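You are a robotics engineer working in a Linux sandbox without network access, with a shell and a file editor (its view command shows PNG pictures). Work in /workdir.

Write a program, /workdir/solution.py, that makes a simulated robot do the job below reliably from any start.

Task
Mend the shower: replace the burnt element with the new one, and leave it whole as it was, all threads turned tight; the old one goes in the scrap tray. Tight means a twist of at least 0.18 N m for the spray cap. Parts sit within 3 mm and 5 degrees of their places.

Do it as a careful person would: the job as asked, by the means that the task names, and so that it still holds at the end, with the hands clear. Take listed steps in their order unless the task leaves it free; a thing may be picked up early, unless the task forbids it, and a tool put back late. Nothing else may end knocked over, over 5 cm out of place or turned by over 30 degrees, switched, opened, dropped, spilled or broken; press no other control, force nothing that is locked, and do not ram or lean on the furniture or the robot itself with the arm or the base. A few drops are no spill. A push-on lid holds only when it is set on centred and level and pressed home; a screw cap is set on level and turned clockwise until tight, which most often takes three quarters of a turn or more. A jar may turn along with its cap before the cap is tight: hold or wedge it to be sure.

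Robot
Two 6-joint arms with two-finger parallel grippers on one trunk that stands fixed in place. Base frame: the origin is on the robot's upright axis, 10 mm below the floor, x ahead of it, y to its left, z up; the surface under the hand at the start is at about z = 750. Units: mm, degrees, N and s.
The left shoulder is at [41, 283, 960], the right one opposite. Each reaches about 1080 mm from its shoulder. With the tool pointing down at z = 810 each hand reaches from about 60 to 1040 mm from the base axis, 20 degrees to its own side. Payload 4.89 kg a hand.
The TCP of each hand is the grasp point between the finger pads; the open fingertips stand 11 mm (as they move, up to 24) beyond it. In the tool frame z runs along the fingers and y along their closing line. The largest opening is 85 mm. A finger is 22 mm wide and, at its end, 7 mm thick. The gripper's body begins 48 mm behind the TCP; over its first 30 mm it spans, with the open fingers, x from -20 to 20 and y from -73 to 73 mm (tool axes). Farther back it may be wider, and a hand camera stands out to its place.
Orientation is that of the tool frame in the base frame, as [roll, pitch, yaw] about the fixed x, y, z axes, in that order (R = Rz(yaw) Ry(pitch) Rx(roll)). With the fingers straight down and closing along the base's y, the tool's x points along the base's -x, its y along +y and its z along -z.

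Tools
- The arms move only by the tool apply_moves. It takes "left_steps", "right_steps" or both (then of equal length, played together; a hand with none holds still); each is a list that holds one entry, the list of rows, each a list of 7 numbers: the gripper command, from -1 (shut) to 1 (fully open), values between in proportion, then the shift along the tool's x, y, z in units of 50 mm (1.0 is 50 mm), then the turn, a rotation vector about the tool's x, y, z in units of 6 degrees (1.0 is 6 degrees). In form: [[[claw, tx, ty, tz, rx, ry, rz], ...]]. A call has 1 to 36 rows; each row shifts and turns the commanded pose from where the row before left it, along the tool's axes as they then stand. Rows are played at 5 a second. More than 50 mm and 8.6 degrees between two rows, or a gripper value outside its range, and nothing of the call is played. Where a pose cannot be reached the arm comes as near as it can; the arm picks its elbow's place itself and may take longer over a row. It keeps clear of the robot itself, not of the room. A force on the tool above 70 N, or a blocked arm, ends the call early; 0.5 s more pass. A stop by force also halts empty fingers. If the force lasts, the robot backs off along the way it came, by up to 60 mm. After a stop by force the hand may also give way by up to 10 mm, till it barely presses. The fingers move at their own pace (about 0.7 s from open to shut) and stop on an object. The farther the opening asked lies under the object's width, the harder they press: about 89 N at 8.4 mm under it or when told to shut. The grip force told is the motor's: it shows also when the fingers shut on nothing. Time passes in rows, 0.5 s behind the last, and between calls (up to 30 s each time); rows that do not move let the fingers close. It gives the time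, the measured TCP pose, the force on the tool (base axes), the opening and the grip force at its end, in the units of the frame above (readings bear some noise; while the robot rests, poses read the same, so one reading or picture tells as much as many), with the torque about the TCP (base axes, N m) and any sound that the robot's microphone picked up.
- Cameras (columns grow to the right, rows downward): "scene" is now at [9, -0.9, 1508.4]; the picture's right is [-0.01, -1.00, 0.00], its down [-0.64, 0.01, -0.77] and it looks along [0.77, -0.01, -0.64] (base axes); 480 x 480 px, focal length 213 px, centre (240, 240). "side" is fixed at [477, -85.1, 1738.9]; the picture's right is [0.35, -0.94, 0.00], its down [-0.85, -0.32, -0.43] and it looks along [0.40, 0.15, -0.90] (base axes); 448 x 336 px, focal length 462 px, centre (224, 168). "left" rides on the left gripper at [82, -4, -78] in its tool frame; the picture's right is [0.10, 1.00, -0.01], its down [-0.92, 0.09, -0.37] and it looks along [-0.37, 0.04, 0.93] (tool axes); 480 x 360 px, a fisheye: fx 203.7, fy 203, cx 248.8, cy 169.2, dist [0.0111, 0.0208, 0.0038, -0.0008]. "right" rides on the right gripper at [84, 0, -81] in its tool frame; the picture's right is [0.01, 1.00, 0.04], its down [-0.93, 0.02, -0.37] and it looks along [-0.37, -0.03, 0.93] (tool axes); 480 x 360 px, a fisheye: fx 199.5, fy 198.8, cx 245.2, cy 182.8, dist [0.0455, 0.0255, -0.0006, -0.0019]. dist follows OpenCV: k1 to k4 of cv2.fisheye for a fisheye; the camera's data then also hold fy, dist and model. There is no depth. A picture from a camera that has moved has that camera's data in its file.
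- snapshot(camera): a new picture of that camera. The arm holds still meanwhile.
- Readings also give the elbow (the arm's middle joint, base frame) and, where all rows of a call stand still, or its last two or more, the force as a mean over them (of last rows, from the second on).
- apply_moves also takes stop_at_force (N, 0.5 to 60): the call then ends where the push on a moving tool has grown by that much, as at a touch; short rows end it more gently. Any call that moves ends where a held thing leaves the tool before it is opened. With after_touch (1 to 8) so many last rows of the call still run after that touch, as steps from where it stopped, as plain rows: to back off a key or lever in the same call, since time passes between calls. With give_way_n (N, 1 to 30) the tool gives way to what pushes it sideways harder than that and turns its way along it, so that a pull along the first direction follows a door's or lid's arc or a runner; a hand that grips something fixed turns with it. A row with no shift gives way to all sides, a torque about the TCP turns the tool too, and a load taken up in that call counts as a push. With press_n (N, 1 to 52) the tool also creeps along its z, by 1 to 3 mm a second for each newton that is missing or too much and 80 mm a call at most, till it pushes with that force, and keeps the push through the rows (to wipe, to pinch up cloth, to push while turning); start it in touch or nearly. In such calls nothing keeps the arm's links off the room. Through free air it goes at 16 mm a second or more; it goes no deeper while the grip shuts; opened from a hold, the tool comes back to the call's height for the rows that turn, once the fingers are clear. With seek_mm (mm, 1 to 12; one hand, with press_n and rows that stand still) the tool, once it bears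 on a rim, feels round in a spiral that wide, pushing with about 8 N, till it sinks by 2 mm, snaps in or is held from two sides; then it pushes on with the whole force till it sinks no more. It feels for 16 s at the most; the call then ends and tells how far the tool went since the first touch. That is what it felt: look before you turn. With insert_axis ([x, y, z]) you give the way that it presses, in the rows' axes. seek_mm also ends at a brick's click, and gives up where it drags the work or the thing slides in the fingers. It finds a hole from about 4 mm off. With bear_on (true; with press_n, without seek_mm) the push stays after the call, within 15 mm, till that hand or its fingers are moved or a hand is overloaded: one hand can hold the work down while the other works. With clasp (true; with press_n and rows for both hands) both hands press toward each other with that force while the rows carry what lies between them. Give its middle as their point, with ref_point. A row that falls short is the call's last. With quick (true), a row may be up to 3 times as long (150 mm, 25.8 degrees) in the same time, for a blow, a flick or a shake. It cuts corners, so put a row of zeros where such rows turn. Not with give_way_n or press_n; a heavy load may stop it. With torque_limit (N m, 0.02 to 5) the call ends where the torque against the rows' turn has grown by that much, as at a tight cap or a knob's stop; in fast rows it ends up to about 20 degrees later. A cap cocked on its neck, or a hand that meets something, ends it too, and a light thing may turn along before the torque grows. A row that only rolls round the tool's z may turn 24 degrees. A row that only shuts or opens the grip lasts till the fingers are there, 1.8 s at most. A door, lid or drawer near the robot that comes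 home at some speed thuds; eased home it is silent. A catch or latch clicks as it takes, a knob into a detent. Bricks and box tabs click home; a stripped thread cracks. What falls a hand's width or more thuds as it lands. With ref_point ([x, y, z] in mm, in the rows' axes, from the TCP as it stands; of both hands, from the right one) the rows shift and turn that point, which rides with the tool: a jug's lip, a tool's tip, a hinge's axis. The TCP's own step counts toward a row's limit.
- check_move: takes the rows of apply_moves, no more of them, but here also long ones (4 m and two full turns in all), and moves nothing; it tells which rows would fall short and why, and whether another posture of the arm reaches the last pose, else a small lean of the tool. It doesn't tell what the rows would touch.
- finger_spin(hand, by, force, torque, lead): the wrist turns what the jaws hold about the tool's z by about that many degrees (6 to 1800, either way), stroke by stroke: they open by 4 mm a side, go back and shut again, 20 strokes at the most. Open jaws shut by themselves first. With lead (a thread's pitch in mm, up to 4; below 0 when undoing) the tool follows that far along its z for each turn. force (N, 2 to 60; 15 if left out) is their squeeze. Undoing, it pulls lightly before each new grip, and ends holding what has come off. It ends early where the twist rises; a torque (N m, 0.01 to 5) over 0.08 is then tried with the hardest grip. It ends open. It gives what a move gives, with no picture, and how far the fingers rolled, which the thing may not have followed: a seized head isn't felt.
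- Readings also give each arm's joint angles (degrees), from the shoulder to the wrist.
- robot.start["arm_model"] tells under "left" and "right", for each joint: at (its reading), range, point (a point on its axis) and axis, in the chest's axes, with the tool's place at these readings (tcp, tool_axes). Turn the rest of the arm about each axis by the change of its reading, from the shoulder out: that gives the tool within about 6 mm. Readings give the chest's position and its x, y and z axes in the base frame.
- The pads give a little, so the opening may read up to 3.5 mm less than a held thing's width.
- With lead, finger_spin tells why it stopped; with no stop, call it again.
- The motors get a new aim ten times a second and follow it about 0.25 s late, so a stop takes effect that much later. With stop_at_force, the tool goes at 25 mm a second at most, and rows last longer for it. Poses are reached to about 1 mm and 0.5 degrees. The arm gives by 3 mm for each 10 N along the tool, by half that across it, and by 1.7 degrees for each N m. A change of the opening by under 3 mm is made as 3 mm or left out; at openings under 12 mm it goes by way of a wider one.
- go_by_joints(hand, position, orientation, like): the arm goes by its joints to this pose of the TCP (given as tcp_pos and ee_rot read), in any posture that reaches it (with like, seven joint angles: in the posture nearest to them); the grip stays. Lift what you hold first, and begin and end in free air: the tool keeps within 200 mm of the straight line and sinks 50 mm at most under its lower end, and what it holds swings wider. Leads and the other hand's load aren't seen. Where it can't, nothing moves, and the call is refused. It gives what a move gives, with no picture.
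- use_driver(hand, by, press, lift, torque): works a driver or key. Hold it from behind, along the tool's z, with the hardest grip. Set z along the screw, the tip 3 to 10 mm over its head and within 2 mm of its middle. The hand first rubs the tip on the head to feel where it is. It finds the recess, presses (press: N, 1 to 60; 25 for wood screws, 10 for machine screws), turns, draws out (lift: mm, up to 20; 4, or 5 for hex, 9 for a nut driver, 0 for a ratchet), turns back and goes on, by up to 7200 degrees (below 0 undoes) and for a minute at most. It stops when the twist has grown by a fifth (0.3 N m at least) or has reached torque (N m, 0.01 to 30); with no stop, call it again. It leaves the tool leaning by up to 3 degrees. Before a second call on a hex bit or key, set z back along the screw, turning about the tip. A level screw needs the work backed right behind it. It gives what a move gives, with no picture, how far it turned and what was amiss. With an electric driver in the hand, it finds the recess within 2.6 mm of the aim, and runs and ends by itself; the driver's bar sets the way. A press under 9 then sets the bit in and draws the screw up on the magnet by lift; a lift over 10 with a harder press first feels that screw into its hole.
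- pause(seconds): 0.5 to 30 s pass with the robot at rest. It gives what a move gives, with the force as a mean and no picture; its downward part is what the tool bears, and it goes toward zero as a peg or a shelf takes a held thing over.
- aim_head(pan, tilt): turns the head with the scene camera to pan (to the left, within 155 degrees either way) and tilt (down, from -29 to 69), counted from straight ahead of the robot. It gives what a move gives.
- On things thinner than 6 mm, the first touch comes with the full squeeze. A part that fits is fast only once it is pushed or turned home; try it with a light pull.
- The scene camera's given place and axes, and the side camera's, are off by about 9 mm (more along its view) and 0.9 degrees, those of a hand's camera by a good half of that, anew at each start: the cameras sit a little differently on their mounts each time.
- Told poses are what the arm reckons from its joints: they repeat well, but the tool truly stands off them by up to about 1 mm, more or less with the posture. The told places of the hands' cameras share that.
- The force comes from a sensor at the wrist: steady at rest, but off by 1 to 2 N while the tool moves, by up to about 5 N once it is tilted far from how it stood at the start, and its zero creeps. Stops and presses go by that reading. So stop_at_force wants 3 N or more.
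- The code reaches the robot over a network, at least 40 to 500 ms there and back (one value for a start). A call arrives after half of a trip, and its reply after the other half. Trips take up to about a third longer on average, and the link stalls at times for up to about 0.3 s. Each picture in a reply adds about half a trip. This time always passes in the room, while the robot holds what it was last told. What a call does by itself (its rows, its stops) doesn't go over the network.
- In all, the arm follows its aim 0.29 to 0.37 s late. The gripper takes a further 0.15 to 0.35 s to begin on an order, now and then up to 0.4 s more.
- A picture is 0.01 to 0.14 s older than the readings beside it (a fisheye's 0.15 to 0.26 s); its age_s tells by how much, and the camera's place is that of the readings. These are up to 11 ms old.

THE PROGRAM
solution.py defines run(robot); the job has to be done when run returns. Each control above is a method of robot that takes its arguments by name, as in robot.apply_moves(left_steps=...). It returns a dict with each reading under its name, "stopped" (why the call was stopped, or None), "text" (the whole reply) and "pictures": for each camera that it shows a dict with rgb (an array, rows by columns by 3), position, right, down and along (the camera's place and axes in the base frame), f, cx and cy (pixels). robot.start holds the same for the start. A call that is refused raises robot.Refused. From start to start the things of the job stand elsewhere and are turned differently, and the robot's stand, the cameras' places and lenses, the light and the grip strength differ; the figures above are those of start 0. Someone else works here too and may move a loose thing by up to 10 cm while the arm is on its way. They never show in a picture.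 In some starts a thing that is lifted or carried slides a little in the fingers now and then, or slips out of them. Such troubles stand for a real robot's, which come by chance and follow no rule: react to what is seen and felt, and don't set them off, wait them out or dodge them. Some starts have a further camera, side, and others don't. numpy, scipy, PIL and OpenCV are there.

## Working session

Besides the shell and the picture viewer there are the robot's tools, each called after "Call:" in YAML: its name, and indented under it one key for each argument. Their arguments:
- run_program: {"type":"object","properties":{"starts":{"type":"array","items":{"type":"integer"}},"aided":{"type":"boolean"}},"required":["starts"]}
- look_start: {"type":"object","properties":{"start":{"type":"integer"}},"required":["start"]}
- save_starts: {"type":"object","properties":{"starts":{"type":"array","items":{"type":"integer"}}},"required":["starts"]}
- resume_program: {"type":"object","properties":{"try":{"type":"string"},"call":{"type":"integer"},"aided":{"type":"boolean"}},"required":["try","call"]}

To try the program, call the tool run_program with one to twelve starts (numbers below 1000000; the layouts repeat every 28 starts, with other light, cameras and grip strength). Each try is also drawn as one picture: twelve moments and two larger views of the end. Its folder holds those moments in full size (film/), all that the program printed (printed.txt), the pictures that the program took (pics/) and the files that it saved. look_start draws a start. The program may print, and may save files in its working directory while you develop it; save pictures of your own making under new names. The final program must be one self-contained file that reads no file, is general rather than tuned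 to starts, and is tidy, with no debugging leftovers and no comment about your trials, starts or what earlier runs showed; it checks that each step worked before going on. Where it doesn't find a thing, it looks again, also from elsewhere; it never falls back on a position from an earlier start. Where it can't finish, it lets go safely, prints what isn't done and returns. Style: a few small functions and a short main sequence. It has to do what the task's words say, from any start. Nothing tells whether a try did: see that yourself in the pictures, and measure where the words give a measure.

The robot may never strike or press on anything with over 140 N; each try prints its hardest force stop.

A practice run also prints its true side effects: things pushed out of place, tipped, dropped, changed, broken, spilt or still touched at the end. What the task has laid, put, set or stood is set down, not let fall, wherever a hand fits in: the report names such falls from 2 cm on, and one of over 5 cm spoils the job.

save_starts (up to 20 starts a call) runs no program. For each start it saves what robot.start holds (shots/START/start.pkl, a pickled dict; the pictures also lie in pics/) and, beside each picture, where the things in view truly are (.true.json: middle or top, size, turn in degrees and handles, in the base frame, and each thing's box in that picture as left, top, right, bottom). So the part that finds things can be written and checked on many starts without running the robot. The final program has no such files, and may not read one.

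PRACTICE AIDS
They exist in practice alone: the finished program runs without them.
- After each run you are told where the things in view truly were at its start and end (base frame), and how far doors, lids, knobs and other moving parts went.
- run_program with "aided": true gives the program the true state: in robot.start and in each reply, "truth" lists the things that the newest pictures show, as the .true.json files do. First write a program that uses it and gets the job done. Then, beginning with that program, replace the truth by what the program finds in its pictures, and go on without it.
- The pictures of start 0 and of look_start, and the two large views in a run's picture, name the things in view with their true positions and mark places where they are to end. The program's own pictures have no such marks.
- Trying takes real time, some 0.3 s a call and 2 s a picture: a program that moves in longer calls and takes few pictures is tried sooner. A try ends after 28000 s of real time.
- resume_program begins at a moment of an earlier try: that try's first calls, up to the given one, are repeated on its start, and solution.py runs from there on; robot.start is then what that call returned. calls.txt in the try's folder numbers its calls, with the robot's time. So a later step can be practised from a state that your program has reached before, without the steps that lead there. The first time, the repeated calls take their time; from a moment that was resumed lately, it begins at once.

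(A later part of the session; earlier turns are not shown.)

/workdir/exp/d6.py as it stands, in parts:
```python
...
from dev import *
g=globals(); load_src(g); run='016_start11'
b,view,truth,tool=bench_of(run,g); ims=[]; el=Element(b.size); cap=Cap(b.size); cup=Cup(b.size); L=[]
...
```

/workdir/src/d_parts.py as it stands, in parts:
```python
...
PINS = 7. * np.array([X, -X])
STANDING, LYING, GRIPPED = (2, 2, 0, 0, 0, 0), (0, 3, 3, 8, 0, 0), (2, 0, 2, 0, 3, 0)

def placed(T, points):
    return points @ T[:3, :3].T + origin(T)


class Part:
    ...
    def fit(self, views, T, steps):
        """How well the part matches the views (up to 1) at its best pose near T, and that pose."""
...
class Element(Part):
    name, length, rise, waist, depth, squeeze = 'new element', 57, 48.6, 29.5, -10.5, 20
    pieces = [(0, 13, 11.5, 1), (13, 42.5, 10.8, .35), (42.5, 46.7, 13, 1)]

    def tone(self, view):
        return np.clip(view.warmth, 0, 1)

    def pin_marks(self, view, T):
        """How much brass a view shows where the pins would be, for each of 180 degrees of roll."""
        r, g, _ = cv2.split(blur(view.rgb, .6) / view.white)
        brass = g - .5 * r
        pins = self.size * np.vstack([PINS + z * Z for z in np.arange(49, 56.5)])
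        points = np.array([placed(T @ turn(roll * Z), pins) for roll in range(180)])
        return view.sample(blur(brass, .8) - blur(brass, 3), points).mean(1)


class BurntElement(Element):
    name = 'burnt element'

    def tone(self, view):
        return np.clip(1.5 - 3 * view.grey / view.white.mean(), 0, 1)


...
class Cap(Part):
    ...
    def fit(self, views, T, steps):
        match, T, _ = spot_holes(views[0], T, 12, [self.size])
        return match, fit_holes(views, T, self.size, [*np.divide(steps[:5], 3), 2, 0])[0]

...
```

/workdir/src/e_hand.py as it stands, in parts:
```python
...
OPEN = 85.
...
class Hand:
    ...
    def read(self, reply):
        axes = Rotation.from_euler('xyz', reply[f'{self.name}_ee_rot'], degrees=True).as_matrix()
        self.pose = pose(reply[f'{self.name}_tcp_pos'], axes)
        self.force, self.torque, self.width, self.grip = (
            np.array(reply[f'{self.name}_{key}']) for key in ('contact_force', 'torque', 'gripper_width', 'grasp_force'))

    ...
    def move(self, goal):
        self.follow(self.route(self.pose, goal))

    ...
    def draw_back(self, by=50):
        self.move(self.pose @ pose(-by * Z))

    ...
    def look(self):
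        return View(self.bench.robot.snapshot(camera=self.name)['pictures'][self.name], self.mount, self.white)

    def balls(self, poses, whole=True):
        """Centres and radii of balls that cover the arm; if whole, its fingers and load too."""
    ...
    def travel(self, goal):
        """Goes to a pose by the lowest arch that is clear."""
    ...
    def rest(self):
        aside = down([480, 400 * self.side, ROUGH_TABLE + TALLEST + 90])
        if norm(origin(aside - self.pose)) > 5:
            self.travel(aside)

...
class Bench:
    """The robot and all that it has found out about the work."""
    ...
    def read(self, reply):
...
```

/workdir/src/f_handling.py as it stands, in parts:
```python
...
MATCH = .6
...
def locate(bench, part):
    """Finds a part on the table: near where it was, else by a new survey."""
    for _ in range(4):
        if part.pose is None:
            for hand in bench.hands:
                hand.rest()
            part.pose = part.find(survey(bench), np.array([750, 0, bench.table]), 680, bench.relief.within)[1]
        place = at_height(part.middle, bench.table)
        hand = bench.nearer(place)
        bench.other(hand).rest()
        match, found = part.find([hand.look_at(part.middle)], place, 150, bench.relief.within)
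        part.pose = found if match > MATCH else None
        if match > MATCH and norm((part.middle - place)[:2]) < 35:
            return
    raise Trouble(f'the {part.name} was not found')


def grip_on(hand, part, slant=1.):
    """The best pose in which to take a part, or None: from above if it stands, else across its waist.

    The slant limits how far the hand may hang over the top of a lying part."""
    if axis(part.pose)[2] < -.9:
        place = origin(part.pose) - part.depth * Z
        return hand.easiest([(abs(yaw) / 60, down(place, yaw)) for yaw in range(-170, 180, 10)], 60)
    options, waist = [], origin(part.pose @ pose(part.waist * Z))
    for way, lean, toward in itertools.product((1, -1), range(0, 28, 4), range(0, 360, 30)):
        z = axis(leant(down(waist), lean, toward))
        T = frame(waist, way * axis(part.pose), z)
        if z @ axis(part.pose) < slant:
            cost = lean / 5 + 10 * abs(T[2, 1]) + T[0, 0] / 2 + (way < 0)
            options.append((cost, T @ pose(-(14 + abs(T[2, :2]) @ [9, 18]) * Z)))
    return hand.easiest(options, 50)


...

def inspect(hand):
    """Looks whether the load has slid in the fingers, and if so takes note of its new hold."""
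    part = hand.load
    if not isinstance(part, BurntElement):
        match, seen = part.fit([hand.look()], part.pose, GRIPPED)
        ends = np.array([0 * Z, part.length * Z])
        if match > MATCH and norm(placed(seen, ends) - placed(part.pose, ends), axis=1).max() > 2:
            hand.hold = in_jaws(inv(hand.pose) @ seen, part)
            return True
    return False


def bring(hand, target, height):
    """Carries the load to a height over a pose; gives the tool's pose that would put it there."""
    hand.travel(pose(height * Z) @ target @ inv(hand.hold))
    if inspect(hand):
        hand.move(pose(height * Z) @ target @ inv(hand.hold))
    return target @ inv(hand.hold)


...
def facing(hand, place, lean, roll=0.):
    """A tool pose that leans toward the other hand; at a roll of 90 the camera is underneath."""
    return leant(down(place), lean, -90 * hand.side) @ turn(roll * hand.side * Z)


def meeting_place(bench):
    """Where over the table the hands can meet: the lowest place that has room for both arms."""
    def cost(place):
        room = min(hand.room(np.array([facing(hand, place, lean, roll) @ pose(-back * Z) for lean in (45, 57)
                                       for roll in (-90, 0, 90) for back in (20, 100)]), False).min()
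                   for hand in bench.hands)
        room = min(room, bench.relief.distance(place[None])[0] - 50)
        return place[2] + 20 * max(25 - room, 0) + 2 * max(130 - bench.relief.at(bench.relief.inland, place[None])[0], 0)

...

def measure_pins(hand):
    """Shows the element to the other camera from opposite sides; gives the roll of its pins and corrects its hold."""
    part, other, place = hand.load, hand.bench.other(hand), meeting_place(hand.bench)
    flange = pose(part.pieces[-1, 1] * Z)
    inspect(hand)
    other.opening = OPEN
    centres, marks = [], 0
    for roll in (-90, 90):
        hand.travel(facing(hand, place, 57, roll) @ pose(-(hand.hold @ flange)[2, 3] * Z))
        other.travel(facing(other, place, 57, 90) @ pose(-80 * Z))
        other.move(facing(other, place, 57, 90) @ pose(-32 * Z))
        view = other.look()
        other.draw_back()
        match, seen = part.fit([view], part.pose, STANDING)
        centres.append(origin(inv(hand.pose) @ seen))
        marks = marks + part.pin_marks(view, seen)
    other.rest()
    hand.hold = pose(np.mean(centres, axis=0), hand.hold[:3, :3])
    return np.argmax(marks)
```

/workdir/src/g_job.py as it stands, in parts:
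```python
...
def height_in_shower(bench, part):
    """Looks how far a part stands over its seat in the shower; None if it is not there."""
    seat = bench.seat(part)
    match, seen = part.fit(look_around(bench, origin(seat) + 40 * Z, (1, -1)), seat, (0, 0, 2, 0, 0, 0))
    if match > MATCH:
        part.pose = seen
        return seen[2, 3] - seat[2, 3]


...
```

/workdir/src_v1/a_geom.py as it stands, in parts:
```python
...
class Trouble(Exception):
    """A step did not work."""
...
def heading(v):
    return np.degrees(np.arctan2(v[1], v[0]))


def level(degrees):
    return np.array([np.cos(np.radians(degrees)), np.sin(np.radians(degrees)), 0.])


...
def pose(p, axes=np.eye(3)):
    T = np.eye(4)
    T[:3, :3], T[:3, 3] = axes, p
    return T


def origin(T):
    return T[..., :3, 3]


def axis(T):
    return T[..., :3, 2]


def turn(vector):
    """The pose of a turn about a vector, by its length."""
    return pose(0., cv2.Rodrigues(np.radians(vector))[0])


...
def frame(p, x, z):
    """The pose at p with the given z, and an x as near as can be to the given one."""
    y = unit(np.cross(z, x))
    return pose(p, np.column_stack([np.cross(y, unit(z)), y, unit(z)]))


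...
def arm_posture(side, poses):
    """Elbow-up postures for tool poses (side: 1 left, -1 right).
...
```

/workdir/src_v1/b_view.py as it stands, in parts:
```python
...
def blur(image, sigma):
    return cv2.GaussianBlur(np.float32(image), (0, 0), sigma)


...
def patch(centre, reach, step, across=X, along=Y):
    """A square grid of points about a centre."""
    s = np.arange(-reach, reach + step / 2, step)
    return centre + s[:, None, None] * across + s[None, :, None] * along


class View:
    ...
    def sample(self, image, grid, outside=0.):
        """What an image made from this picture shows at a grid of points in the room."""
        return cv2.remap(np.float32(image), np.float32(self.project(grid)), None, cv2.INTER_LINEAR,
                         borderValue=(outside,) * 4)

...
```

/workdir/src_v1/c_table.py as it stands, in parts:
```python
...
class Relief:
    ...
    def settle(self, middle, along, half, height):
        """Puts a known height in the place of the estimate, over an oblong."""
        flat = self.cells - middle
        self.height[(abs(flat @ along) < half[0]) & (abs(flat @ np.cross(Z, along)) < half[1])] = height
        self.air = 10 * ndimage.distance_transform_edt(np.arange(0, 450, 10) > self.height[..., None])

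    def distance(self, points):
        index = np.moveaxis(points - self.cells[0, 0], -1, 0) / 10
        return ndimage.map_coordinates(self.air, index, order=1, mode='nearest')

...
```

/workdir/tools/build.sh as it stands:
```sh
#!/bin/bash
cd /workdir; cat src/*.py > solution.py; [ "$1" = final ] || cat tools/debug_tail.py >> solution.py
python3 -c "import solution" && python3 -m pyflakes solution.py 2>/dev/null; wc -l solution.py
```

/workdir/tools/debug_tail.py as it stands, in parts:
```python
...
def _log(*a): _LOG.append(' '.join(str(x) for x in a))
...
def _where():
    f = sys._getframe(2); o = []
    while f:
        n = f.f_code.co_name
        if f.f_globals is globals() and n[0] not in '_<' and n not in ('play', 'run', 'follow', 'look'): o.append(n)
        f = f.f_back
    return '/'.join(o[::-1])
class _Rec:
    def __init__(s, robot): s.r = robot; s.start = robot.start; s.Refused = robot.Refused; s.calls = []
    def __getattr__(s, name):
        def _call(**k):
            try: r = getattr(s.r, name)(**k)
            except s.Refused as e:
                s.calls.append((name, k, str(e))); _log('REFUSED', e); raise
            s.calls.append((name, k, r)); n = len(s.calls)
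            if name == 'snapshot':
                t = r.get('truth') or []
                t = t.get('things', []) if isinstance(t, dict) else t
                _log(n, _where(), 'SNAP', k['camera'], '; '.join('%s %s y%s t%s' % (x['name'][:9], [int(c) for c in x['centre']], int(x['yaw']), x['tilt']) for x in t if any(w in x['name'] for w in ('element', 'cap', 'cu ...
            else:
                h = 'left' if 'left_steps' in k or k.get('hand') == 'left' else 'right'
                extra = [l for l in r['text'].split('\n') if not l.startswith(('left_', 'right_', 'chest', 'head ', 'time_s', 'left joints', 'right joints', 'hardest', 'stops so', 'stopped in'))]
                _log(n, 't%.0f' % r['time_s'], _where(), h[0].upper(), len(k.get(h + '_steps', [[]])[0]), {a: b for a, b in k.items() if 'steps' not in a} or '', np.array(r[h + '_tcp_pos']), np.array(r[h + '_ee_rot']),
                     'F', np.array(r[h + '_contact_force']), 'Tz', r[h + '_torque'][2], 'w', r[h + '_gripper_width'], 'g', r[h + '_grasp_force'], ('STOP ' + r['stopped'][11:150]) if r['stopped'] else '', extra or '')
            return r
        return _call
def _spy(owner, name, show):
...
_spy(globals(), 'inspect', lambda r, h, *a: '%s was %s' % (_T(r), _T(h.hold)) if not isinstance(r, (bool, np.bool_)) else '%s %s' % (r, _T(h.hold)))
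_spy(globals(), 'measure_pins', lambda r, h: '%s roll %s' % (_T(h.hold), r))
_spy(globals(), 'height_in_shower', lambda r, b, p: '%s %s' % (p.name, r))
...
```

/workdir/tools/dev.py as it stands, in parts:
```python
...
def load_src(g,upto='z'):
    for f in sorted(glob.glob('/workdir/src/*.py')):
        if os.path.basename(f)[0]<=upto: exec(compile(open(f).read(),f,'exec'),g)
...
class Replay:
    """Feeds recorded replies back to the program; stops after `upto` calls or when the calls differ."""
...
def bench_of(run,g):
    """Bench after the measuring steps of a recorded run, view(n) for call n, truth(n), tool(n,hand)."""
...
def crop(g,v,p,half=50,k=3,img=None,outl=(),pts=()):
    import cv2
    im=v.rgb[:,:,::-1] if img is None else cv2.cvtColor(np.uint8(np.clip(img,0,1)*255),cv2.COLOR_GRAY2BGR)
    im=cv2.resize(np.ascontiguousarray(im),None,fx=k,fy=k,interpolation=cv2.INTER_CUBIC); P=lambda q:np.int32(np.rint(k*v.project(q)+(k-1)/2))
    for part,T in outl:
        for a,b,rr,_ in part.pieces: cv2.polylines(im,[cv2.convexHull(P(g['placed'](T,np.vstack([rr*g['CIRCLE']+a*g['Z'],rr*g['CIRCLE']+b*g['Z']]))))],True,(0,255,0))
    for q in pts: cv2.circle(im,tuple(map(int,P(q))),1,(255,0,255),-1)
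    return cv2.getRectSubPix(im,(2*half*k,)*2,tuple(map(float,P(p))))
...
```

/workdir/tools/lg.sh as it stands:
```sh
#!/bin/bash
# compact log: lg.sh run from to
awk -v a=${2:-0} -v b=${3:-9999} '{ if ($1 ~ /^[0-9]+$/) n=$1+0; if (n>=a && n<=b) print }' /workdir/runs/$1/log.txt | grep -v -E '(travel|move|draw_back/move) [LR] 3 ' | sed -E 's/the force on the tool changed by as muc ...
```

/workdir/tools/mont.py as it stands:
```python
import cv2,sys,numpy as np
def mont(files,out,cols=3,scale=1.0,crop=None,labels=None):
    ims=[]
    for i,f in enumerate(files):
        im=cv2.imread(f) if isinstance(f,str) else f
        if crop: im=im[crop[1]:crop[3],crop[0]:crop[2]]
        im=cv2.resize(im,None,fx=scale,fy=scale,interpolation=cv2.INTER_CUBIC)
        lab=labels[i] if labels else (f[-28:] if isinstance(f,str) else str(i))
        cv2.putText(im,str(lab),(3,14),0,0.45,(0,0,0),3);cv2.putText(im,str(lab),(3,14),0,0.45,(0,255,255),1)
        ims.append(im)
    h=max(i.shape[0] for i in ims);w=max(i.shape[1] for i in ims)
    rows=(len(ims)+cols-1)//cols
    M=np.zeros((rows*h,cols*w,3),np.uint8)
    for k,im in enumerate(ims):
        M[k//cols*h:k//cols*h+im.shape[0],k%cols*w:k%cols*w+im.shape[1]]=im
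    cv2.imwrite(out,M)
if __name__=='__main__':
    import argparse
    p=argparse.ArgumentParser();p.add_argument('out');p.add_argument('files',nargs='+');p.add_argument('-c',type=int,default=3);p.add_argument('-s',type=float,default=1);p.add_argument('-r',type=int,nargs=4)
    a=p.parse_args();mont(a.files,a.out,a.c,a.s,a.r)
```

View /workdir/v/a.png

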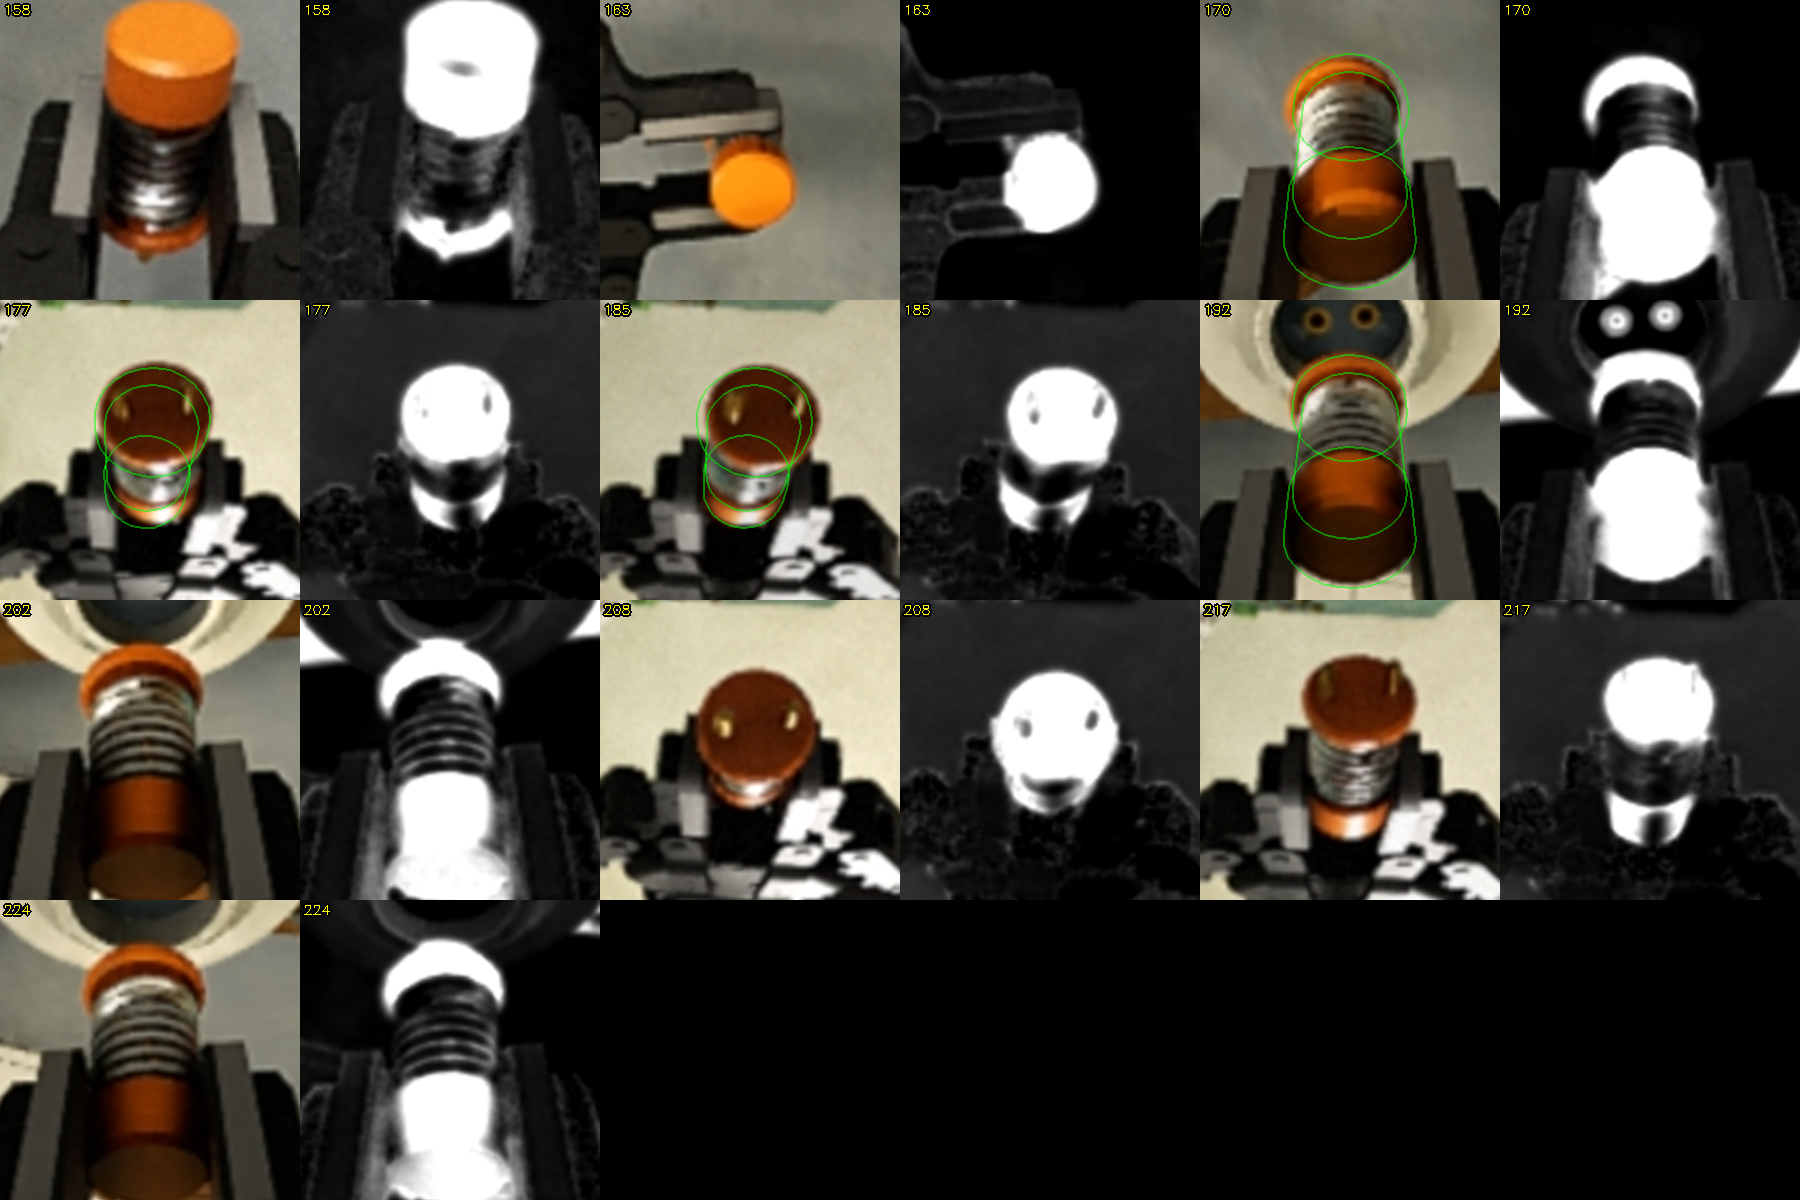

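```bash
cd /workdir && sed -i 's/b\.seat/b.socket/g' tools/dev.py && rm -f runs/016*/cal.pkl && python3 exp/d6.py
```

```text
78 spray cap truth [-0.15  0.75 13.3 ] 0 ['[-0.3 -0.2 13.3] tilt [0.2 0.1]', '[ 0.1 -0.1 13.1] tilt [0.2 0.1]', '[ 0.1 -0.1 13.1] tilt [0. 0.]']
96 heating cup truth [-0.5   0.55 14.1 ] 0 ['[ 0.9 -0.  14.3] tilt [-4.3 -0. ]', '[ 1.8 -0.5 13.4] tilt [-5.5 -0. ]', '[ 0.7 -0.8 13.4] tilt [ 0. -0.]']
257 heating cup truth [-0.25  0.18 13.3 ] 0 ['[-0.4  0.  14.2] tilt [-5.6  0. ]', '[ 0.6 -0.5 13.4] tilt [-7.  0.]', '[ 0.3 -0.5 13.4] tilt [-0.  0.]']
290 spray cap truth [ 0.58  0.06 13.9 ] 0 ['[ 1.6 -0.3 13.8] tilt [0.2 0.1]', '[ 2.7 -0.1 13.1] tilt [0.5 0.2]', '[ 2.6 -0.2 13.1] tilt [-0. -0.]']
177 0.78 [-1.5  0.4 36.8] tilt [-4.2 -3.9] 90 0.038 0.004
185 0.78 [ 1.7 -3.1 36.8] tilt [ 5.2 -3.3] 80 0.068 0.019
  mean [ 0.1 -1.3 36.8] tilt [ 0.5 -3.6]
  own 170 0.76 [ 0.1 -1.6 40.7] tilt [ 0.5 -3.6]
  own 170 0.74 [ 2.2 -2.  36.7] tilt [-1.6 -3.8]
  own 192 0.72 [ 0.1 -1.6 41.6] tilt [ 0.5 -3.6]
  own 192 0.74 [ 2.9 -0.2 36.8] tilt [ 0.9 -1.6]
208 0.81 [ 4.1  1.  36.8] tilt [10.5 -1.1] 96 0.247 0.052
217 0.75 [-0.2 -1.7 36.8] tilt [12.7 -0.9] 167 0.012 0.005
  mean [ 2.  -0.3 36.8] tilt [11.6 -1. ]
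  own 202 0.68 [ 1.  -0.3 32.1] tilt [11.6 -1. ]
  own 202 0.68 [-3.5 -0.8 37.9] tilt [18.3 -1.6]
  own 224 0.69 [ 1.  -0.3 32.1] tilt [11.6 -1. ]
  own 224 0.65 [-2.6 -0.4 37.7] tilt [15.3 -2. ]
177 0.79 [-1.5  0.4 36.8] tilt [-3.7 -3.8] 87 0.048 0.011
185 0.79 [ 1.9 -3.1 36.8] tilt [ 4.4 -3.5] 80 0.077 0.025
  mean [ 0.2 -1.3 36.8] tilt [ 0.4 -3.7]
  own 170 0.78 [ 0.2 -1.6 40.5] tilt [ 0.4 -3.7]
  own 170 0.76 [ 2.1 -2.  36.7] tilt [-1.9 -3.8]
  own 192 0.75 [ 0.2 -1.6 41. ] tilt [ 0.4 -3.7]
  own 192 0.76 [ 2.9 -0.2 36.8] tilt [ 0.9 -1.5]
208 0.80 [ 4.   0.9 36.8] tilt [11.  -1.1] 96 0.243 0.046
217 0.76 [-0.1 -1.6 36.8] tilt [12.4 -0.8] 166 0.012 0.004
  mean [ 2.  -0.4 36.8] tilt [11.7 -1. ]
  own 202 0.71 [ 1.  -0.3 32.3] tilt [11.7 -1. ]
  own 202 0.72 [-3.5 -0.8 37.9] tilt [16.1 -1.7]
  own 224 0.72 [ 1.  -0.3 32.1] tilt [11.7 -1. ]
  own 224 0.70 [-2.8 -0.4 37.8] tilt [14.3 -1.9]
```

```bash
cd /workdir && cat > exp/d7.py <<'E'
import sys; sys.path.insert(0,'tools')
from dev import *
g=globals(); load_src(g); run='016_start11'
b,view,truth,tool=bench_of(run,g); ims=[]; el=Element(b.size); L=[]; el.pieces[1,3]=.2
def marks(self,view,T):
    r,gg,_=cv2.split(blur(view.rgb,.6)/view.white)
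    ratio=gg/(r+.05)
    face=np.median(view.sample(ratio,placed(T,self.size*patch(47*Z,8,1))))
    brass=np.clip(ratio-face,0,.25)/.25
    pins=self.size*np.vstack([PINS+z*Z for z in np.arange(48,56.5,2)])
    pts=np.array([placed(T@turn(roll*Z),pins) for roll in range(180)])
    return brass,np.max([view.sample(brass,pts+s).mean(1) for s in patch(0*Z,1.5,.5,T[:3,0],T[:3,1]).reshape(-1,3)],axis=0)
for n in (177,185,208,217):
    Tl=tool(n,'left'); v=view(n); m,T=el.fit([v],Tl@pose((13 if n<200 else 5)*Z),(2,2,0,4,4,0)); br,k=marks(el,v,T); print(n,k.argmax(),k.max(),np.sort(k)[140])
    c=origin(T@pose(43*Z)); P=placed(T@turn(99*Z),el.size*np.vstack([PINS+z*Z for z in (47,57)]))
    ims+=[crop(g,v,c,28,8,outl=[(el,T)],pts=P),crop(g,v,c,28,8,br,pts=P)]
mont(ims,'v/a.png',4,1)
E
python3 exp/d7.py
```

```text
177 98 0.9857483 0.77797186
185 97 1.0 0.868435
208 92 1.0 0.78319204
217 87 0.87024057 0.75638884
```

View /workdir/v/a.png

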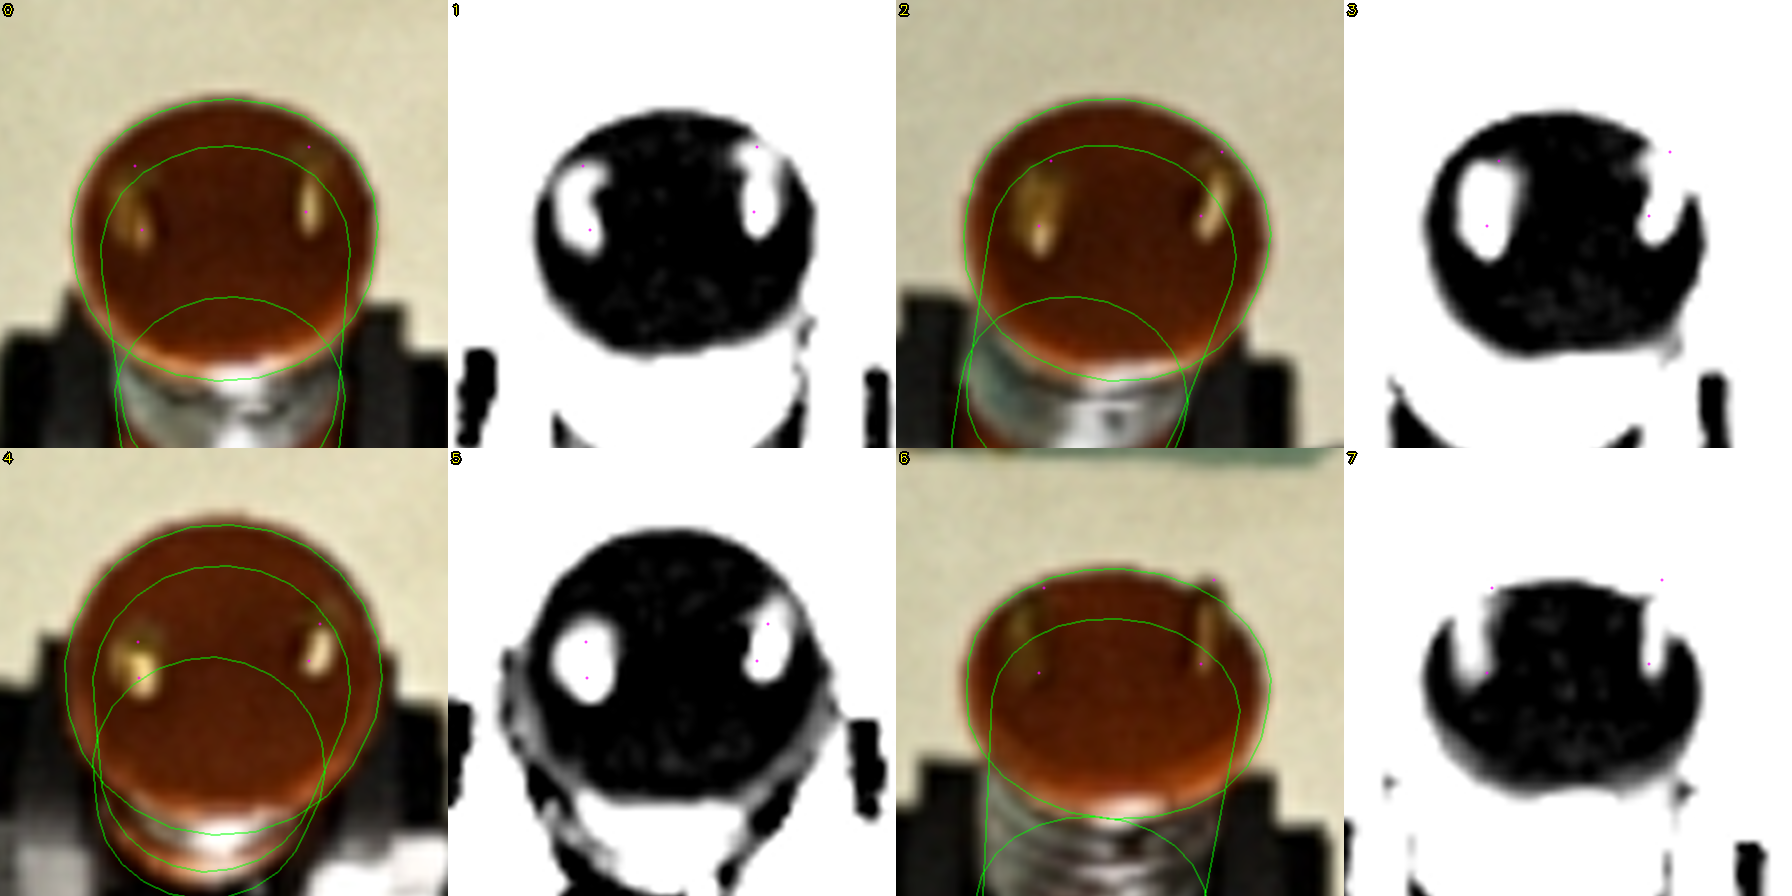

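```bash
cd /workdir && cat >> tools/dev.py <<'E'
def relief_of(run,g):
    r=Replay(run); b=g['Bench'](r); g['survey_table'](b); g['measure_shower'](b); return b
def all_truth(run):
    r=Replay(run); T={}
    for c in [(0,0,r.start)]+r.calls[:45]:
        t=c[2].get('truth') or []; t=t.get('things',[]) if isinstance(t,dict) else t
        for x in t: T.setdefault(x['name'],x)
    return T
def draw_relief(r,T={},k=5):
    import cv2
    im=cv2.applyColorMap(np.uint8(r.height/290*255),cv2.COLORMAP_TURBO); im[r.inland==0]//=3
    im=np.ascontiguousarray(cv2.resize(im,None,fx=k,fy=k,interpolation=cv2.INTER_NEAREST)[::-1,::-1]); c0=r.cells[-1,-1]
    for n,x in T.items():
        if 'centre' in x:
            p=(c0-x['centre'])[1::-1]/10*k+k/2; cv2.circle(im,tuple(map(int,p)),3,(255,255,255),-1); cv2.putText(im,'%s %d'%(n[:9],x['foot_top_z'][1]-c0[2]),tuple(map(int,p+[4,0])),0,.35,(255,255,255))
    return im
E
cat > exp/d8.py <<'E'
import sys; sys.path.insert(0,'tools')
from dev import *
g=globals(); load_src(g); run='016_start2'
r=Replay('016_start11')
for n in (74,75,76,77,78,79,80): t=r.calls[n-1][2].get('truth'); t=t.get('things',t) if isinstance(t,dict) else t; print(n,r.calls[n-1][0],[x['centre'] for x in t or [] if x['name']=='spray cap'])
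b=relief_of(run,g); T=all_truth(run); cv2.imwrite('v/r.png',draw_relief(b.relief,T))
part=b.new; waist=origin(part.pose@pose(part.waist*Z)); b.cap.pose=None; print(waist,axis(part.pose))
for h in b.hands:
  for way in (1,-1):
    P=(frame(waist,way*axis(part.pose),-Z)@pose(-14*Z))[None]; c,rad=h.balls(P,False); print(h.name,way,arm_posture(h.side,P)[0],(b.relief.distance(c)-rad).round())
mont([draw_relief(b.relief,T)[50:450,100:700],cv2.resize(cv2.imread(f'runs/{run}/film.png')[600:,:640],(600,400))],'v/a.png',2,1)
E
python3 exp/d8.py; tools/lg.sh 016_start2 108 135 | grep -v SNAP
```

```text
74 apply_moves [[849.0, 70.0, 841.0]]
75 apply_moves [[849.0, 70.0, 886.0]]
76 apply_moves [[630.0, 280.0, 800.0]]
77 apply_moves [[629.0, 280.0, 800.0]]
78 snapshot [[629.0, 280.0, 800.0]]
79 apply_moves [[630.0, 281.0, 765.0]]
80 apply_moves [[630.0, 281.0, 760.0]]
[ 760.53 -204.6   749.34] [-0.24  0.97  0.  ]
left 1 [-13.67] [[-12.   3. -21.  15.  42. -10. -10.  -7. 190. 193. 158. 110.  78.  16. -45.  59.  60.]]
left -1 [-13.67] [[  3. -12. -21.  15.  42. -17.  20.  14. 190. 193. 158. 110.  78.  16. -45.  59.  60.]]
right 1 [194.31] [[-12.   3. -21.  15.  42. -10. -10.  -7. 234. 193. 149.  87.  29. -14. -24.  -8.  60.]]
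right -1 [194.31] [[  3. -12. -21.  15.  42. -17.  20.  14. 234. 193. 149.  87.  29. -14. -24.  -8.  60.]]
110 t278 attempt/pull_burnt/reach_in/travel R 21 [851.4 -123.6 900. ] [179.9 -0.1 179.8] F [-0.2 -0.3 0.2] Tz -0.01 w 52.8 g 0.0 
112 t281 attempt/pull_burnt/reach_in/take/feel R 8 {'saf': 5} [851.4 -123.5 872.9] [179.9 0.4 -179.7] F [0.4 0.1 0.4] Tz -0.01 w 52.8 g 0.2 
115 t286 attempt/pull_burnt/reach_in/take/grasp/jaws R 3 [850.3 -122.7 874.1] [-179.6 -0.1 -179.9] F [0.1 0.1 2.8] Tz -0.04 w 24.0 g 64.6 
116 t291 attempt/pull_burnt/lift_out/feel R 19 {'saf': 60} [850.8 -122.6 925.4] [-179.6 -0.1 -179.8] F [0.2 0.2 -0.6] Tz -0.02 w 24.0 g 65.0 ['heard: pop']
117 t296 attempt/scrap_burnt/look_at/travel R 22 [800.3 86.1 910.6] [179.9 -0.1 89.9] F [0.1 0.3 0.1] Tz -0.01 w 24.0 g 65.2 
119 t301 attempt/scrap_burnt/set_down/bring/travel R 20 [784. 132. 890.2] [-153.2 22.4 -121.5] F [1. 0.1 -1.6] Tz 0.04 w 24.0 g 64.5 
120 t306 attempt/scrap_burnt/set_down/bring/travel R 19 [770.1 168.5 821.2] [-180. -55.2 -20. ] F [2. -0.2 -2. ] Tz 0.02 w 24.0 g 64.6 
 > inspect False [-0.9 0. 11.4] ax[-0.1 0. 89.9]
122 t310 attempt/scrap_burnt/set_down/lower/feel R 10 {'saf': 4.0} [769.5 168.5 787.4] [179.7 -54.7 -19.8] F [1.7 0. -1.8] Tz -0.01 w 24.0 g 64.2 
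123 t312 attempt/scrap_burnt/set_down/lower/feel R 17 {'saf': 4.0} [769.2 168.8 786.2] [179.8 -55.1 -20. ] F [1.1 -0.3 -1.1] Tz 0.04 w 24.0 g 65.1 STOP row 5 force 
124 t314 attempt/scrap_burnt/set_down/let_go/release/jaws R 3 [769.2 168.8 786.3] [179.8 -55.1 -20. ] F [1.3 0. -1.9] Tz 0.03 w 41.7 g 0.1 
125 t315 attempt/scrap_burnt/set_down/let_go/draw_back/move R 4 [730.8 181.9 814.8] [179.9 -54.8 -19.8] F [1.8 0.2 -2.5] Tz -0.03 w 41.7 g 0.1 
127 t320 attempt/scrap_burnt/look_at/travel R 12 [734.3 155.8 881.1] [179.8 0.2 -0.1] F [-0.2 0.5 0.2] Tz 0.0 w 41.7 g 0.1 
130 t328 attempt/measure_socket/look_around/travel R 29 [850.2 -124.7 872.7] [-179.8 -0.4 -90.4] F [-0.3 -0.1 0.5] Tz -0.01 w 84.9 g 0.1 
133 t334 attempt/measure_socket/look_around/travel R 18 [851. -123.7 871.3] [179.8 -0.2 180. ] F [0. -0.2 0. ] Tz 0.0 w 84.9 g 0.1 
```

View /workdir/v/a.png

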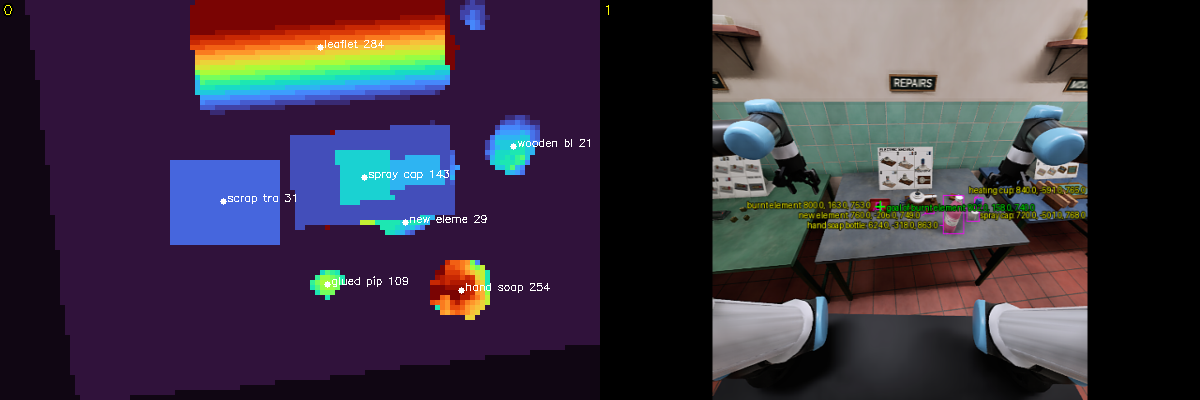

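```bash
cd /workdir && cat > tools/ed.py <<'E'
def sub(f,old,new):
    p='/workdir/src/'+f+'.py' if '/' not in f else f; s=open(p).read(); assert s.count(old)==1,(f,s.count(old),old[:60]); open(p,'w').write(s.replace(old,new))
def span(f,a,b,new):
    p='/workdir/src/'+f+'.py' if '/' not in f else f; s=open(p).read(); i=s.index(a); j=s.index(b,i+1) if b else len(s); open(p,'w').write(s[:i]+new+s[j:])
E
python3 - <<'E'
import sys; sys.path.insert(0,'tools')
from ed import *
sub('c_table',"""        self.air = 10 * ndimage.distance_transform_edt(np.arange(0, 450, 10) > self.height[..., None])
""","""        self.air = 10 * ndimage.distance_transform_edt(np.arange(0, 450, 10) > ndimage.grey_opening(self.height, 2)[..., None])
""")
sub('d_parts',"STANDING, LYING, GRIPPED = (2, 2, 0, 0, 0, 0), (0, 3, 3, 8, 0, 0), (2, 0, 2, 0, 3, 0)","STANDING, LYING, ASKEW, AXIAL = (2, 2, 0, 0, 0, 0), (0, 3, 3, 8, 0, 0), (2, 2, 0, 4, 4, 0), (0, 0, 2, 0, 0, 0)")
sub('d_parts',"10.8, .35)","10.8, .25)")
span('d_parts',"    def pin_marks","class Burnt",'''    def pin_roll(self, view, T):
        """The roll, from the x of a pose, of the line through the two pins, from a view of the foot; or None."""
        r, g, _ = cv2.split(blur(view.rgb, .6) / view.white)
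        flat = patch(0 * Z, 10.5, .5)
        on_face = norm(flat, axis=-1) < 10.5
        yellow = view.sample(g / (r + .05), placed(T, self.size * flat + self.pieces[-1, 1] * Z))[on_face]
        brass = np.clip(yellow - np.median(yellow) - .06, 1e-6, .15)
        spread, lines = np.linalg.eigh(np.cov(flat[on_face].T, aweights=brass))
        return heading(lines[:, 2]) if spread[2] > 30 and spread[1] < 12 else None


''')
span('f_handling',"def inspect","def bring",'''def inspect(hand):
    """Looks how the load sits in the fingers and corrects its hold; tells whether it had slid."""
    part = hand.load
    if isinstance(part, BurntElement):
        return False
    match, seen = part.fit([hand.look()], part.pose, ASKEW if isinstance(part, Element) else STANDING)
    was, now = (placed(inv(hand.pose) @ T, np.outer((0, part.length), Z)) for T in (part.pose, seen))
    slid = norm(now - was, axis=1).max() > 4.5
    if match > MATCH and (slid or isinstance(part, Element)):
        top, foot = now if slid or not hand.by_top else was + (now - was) * Y
        hand.hold = frame(top, hand.hold[:3, 0], foot - top)
    return slid


''')
sub('f_handling',"""    if inspect(hand):
        hand.move(pose(height * Z) @ target @ inv(hand.hold))
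""","""    inspect(hand)
    hand.move(pose(height * Z) @ target @ inv(hand.hold))
""")
sub('f_handling',"range(0, 28, 4), range(0, 360, 30)):","range(0, 40, 4), range(0, 360, 30)):")
sub('f_handling',"if z @ axis(part.pose) < slant:","if z @ axis(part.pose) < slant and abs(T[2, 1]) < .35:")
span('f_handling',"def measure_pins",None,'''def show_foot(hand, place, lean, roll, steps):
    """Shows the load's foot to the other hand's camera; gives the picture and the pose seen in it."""
    other, part = hand.bench.other(hand), hand.load
    hand.move(facing(hand, place, lean, roll) @ pose(-57 * Z))
    other.move(facing(other, place, lean, 90) @ pose(-35 * Z))
    view = other.look()
    match, seen = part.fit([view], part.pose, steps)
    if match < MATCH:
        other.draw_back()
        raise Trouble(f'the {part.name} was not seen in the fingers')
    return view, seen


def measure_element(hand):
    """Corrects the hold of the element by views from opposite sides; gives the roll of its pins."""
    part, other, place = hand.load, hand.bench.other(hand), meeting_place(hand.bench)
    other.opening = OPEN
    for each in (hand, other):
        each.travel(facing(each, place, 55, 90) @ pose(-80 * Z))
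    both = 0
    for roll in (90, -90):
        seen = show_foot(hand, place, 55, roll, ASKEW)[1]
        both = both + inv(hand.pose) @ seen
    hand.hold = frame(origin(both) / 2, X, axis(both))
    hand.hold = inv(hand.pose) @ part.fit([hand.look()], hand.pose @ hand.hold, AXIAL)[1]
    pins = part.pin_roll(*show_foot(hand, place, 66, -90, STANDING))
    other.draw_back()
    other.rest()
    if pins is None:
        raise Trouble(f'the pins of the {part.name} were not seen')
    return pins
''')
sub('f_handling',"for lean in (45, 57)","for lean in (45, 66)")
sub('g_job',"measure_pins(hand)","measure_element(hand)")
sub('g_job',"seat, (0, 0, 2, 0, 0, 0))","seat, AXIAL)")
sub('g_job',"""680, bench.relief.within)[1]
""","""680, bench.relief.within)[1]
    bench.relief.settle(bench.new.middle, level(heading(axis(bench.new.pose))), (60, 42), 25)
""")
sub('/workdir/tools/debug_tail.py',"'measure_pins'","'measure_element'")
sub('/workdir/tools/debug_tail.py',"""            return r
        return _call""","""            if name != 'snapshot': s.watch(n, r)
            return r
        return _call
    def watch(s, n, r):
        t = r.get('truth') or []
        for x in (t.get('things', []) if isinstance(t, dict) else t):
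            if 'centre' not in x: continue
            c = np.array(x['centre'], float); now = ('base', c, x['tilt'])
            for h in ('left', 'right'):
                T = pose(r[h + '_tcp_pos'], Rotation.from_euler('xyz', r[h + '_ee_rot'], degrees=True).as_matrix())
                ld = _B and _B[0].hands[h == 'right'].load
                if ld and ld.name == x['name']: now = (h, origin(inv(T) @ pose(c)), x['tilt'])
            was = s.last.get(x['name'])
            if was and was[0] == now[0] and norm(was[1] - now[1]) > (2.2 if now[0] != 'base' else 4):
                _log('   !!', 'MOVED' if now[0] == 'base' else 'SLID', x['name'], now[0], was[1], was[2], '->', now[1], now[2], 'at', n, _where())
            s.last[x['name']] = now
_B = []
_binit = Bench.__init__
def _b2(s, r): _binit(s, r); _B[:] = [s]
Bench.__init__ = _b2""")
sub('/workdir/tools/debug_tail.py',"s.calls = []","s.calls = []; s.last = {}")
sub('/workdir/tools/debug_tail.py',"('play', 'run', 'follow', 'look')","('play', 'run', 'follow', 'look', 'attempt')")
E
cat > exp/d8.py <<'E'
import sys; sys.path.insert(0,'tools')
from dev import *
g=globals(); load_src(g); run='016_start2'
b=relief_of(run,g); T=all_truth(run)
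part=b.new; b.cap.pose=None
for h in b.hands:
    P=grip_on(h,part)
    if P is not None: c,rad=h.balls(P[None],False); print(h.name,axis(P),P[:3,0],arm_posture(h.side,P[None])[0],(b.relief.distance(c)-rad).round())
print(meeting_place(b))
E
python3 exp/d8.py; tools/build.sh
```

```text
left [ 0.28  0.   -0.96] [-0.24  0.97 -0.07] [37.88] [[ 14.  32.  51.  39.  31.  55.  45.  76. 300. 275. 215. 158. 107.  70.  52.  55.  13.]]
[560.   60.  955.5]
1401 solution.py
```

Call:
run_program:
  starts: [2,1,6,8,10,13]
  aided: true

```text
start 2: the program ran to its end; ended at 748 s after 333 calls; force stops 0; side effects: none; picture: runs/017_start2/film.png
truly, at the start (base frame, mm): new element middle [760.0, -206.0, 749.0], turned -154.0 degrees; spray cap middle [851.0, -123.0, 846.0], turned 25.0 degrees; scrap top [802.0, 158.0, 740.0], turned -88.0 degrees; hand soap bottle middle [624.0, -318.0, 863.0], turned -139.0 degrees; glued pipe middle [637.0, -50.0, 790.0], turned 29.0 degrees
truly, at the end (base frame, mm): heating cup middle [851.0, -124.0, 841.0], turned -83.0 degrees; new element middle [851.0, -123.0, 833.0], turned 99.0 degrees; spray cap middle [851.0, -123.0, 845.0], turned -38.0 degrees; burnt element middle [801.0, 166.0, 753.0], turned 67.0 degrees; scrap top [802.0, 158.0, 740.0], turned -88.0 degrees; hand soap bottle middle [624.0, -318.0, 863.0], turned -139.0 degrees
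Trying to plug the new element in: the pins of the new element were not seen.
The shower is mended.
calls 333 real 519 s cpu 21 s

start 1: the program ran to its end; ended at 670 s after 325 calls; force stops 0; side effects: none; picture: runs/017_start1/film.png
truly, at the start (base frame, mm): new element middle [921.0, -384.0, 749.0], turned -9.0 degrees; spray cap middle [850.0, -167.0, 837.0], turned 74.0 degrees; scrap top [909.0, 98.0, 741.0], turned -99.0 degrees; wooden block middle [768.0, -427.0, 747.0], turned -48.0 degrees; hand torch middle [809.0, 326.0, 820.0], turned 161.0 degrees
truly, at the end (base frame, mm): heating cup middle [850.0, -168.0, 832.0], turned -101.0 degrees; new element middle [850.0, -167.0, 824.0], turned 80.0 degrees; spray cap middle [850.0, -167.0, 835.0], turned -69.0 degrees; burnt element middle [909.0, 96.0, 753.0], turned 70.0 degrees; scrap top [909.0, 98.0, 741.0], turned -99.0 degrees; hand torch middle [809.0, 326.0, 820.0], turned 161.0 degrees
The shower is mended.
calls 325 real 485 s cpu 21 s

start 6: the program ran to its end; ended at 357 s after 150 calls; force stops 0; side effects: none; picture: runs/017_start6/film.png
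truly, at the start (base frame, mm): new element middle [740.0, -205.0, 746.0], turned 129.0 degrees; spray cap middle [849.0, -148.0, 834.0], turned 45.0 degrees; scrap top [902.0, 110.0, 738.0], turned -94.0 degrees; hand soap bottle middle [586.0, -378.0, 861.0], turned -172.0 degrees; wooden block middle [814.0, -415.0, 743.0], turned -71.0 degrees; dish soap bottle middle [675.0, -10.0, 831.0], turned -19.0 degrees
truly, at the end (base frame, mm): heating cup middle [840.0, -620.0, 760.0], turned -104.0 degrees; new element middle [740.0, -205.0, 746.0], turned 129.0 degrees; spray cap middle [689.0, -560.0, 764.0], turned -76.0 degrees; burnt element middle [901.0, 118.0, 750.0], turned 167.0 degrees; scrap top [902.0, 111.0, 738.0], turned -94.0 degrees; hand soap bottle middle [586.0, -378.0, 861.0], turned -172.0 degrees
Trying to find the socket's holes: the socket was not seen.
Trying to find the socket's holes: the socket was not seen.
Not done: find the socket's holes, plug the new element in, put the heating cup back, screw the spray cap on
calls 150 real 250 s cpu 17 s

start 8: the program ran to its end; ended at 864 s after 424 calls; force stops 0; side effects: es new on the floor; picture: runs/017_start8/film.png
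truly, at the start (base frame, mm): new element middle [792.0, 132.0, 752.0], turned 0.0 degrees; spray cap middle [871.0, 206.0, 841.0], turned 0.0 degrees; scrap top [793.0, 443.0, 744.0], turned -92.0 degrees; glued pipe middle [635.0, 326.0, 796.0], turned 80.0 degrees; spray bottle middle [793.0, -98.0, 875.0], turned 106.0 degrees; scrap tray middle [793.0, 443.0, 755.0], turned -92.0 degrees
truly, at the end (base frame, mm): heating cup middle [712.0, 627.0, 759.0], turned -90.0 degrees; new element middle [468.0, 511.0, 13.0], turned 164.0 degrees; spray cap middle [571.0, 430.0, 771.0], turned 46.0 degrees; burnt element middle [785.0, 445.0, 756.0], turned 65.0 degrees; scrap top [793.0, 442.0, 744.0], turned -92.0 degrees; glued pipe middle [635.0, 326.0, 796.0], turned 80.0 degrees
Trying to lift the heating cup off: the heating cup slipped out of the fingers.
Trying to plug the new element in: the new element slipped out of the fingers.
Trying to plug the new element in: the new element was not found.
Not done: plug the new element in, put the heating cup back, screw the spray cap on
calls 424 real 579 s cpu 40 s

start 10: the program ran to its end; ended at 544 s after 252 calls; force stops 0; side effects: none; picture: runs/017_start10/film.png
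truly, at the start (base frame, mm): new element middle [695.0, -278.0, 749.0], turned -5.0 degrees; spray cap middle [861.0, -110.0, 839.0], turned 46.0 degrees; scrap top [904.0, 134.0, 741.0], turned -94.0 degrees; hair cream tub middle [671.0, 176.0, 812.0], turned -114.0 degrees; hand soap bottle middle [709.0, -53.0, 864.0], turned -168.0 degrees
truly, at the end (base frame, mm): heating cup middle [690.0, -560.0, 764.0], turned 165.0 degrees; new element middle [873.0, -479.0, 749.0], turned -29.0 degrees; spray cap middle [570.0, -440.0, 767.0], turned 14.0 degrees; scrap top [904.0, 134.0, 741.0], turned -94.0 degrees; hair cream tub middle [671.0, 176.0, 812.0], turned -114.0 degrees
Trying to plug the new element in: the pins of the new element were not seen.
Trying to plug the new element in: the pins of the new element were not seen.
Not done: plug the new element in, put the heating cup back, screw the spray cap on
calls 252 real 394 s cpu 20 s

start 13: the program ran to its end; ended at 351 s after 162 calls; force stops 0; side effects: none; picture: runs/017_start13/film.png
truly, at the start (base frame, mm): new element middle [743.0, -160.0, 763.0], turned -141.0 degrees; spray cap middle [828.0, 17.0, 859.0], turned 132.0 degrees; scrap top [798.0, 311.0, 753.0], turned -92.0 degrees; scrap tray middle [798.0, 311.0, 764.0], turned -92.0 degrees; cotton pad pack middle [663.0, 56.0, 842.0], turned 108.0 degrees
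truly, at the end (base frame, mm): heating cup middle [571.0, 430.0, 778.0], turned -86.0 degrees; new element middle [743.0, -160.0, 763.0], turned -141.0 degrees; spray cap middle [571.0, 250.0, 782.0], turned 131.0 degrees; burnt element middle [799.0, 323.0, 766.0], turned 7.0 degrees; scrap top [798.0, 311.0, 753.0], turned -92.0 degrees
Trying to plug the new element in: the fingers did not get around the new element.
Trying to plug the new element in: the fingers did not get around the new element.
Not done: plug the new element in, put the heating cup back, screw the spray cap on
calls 162 real 251 s cpu 18 s
```

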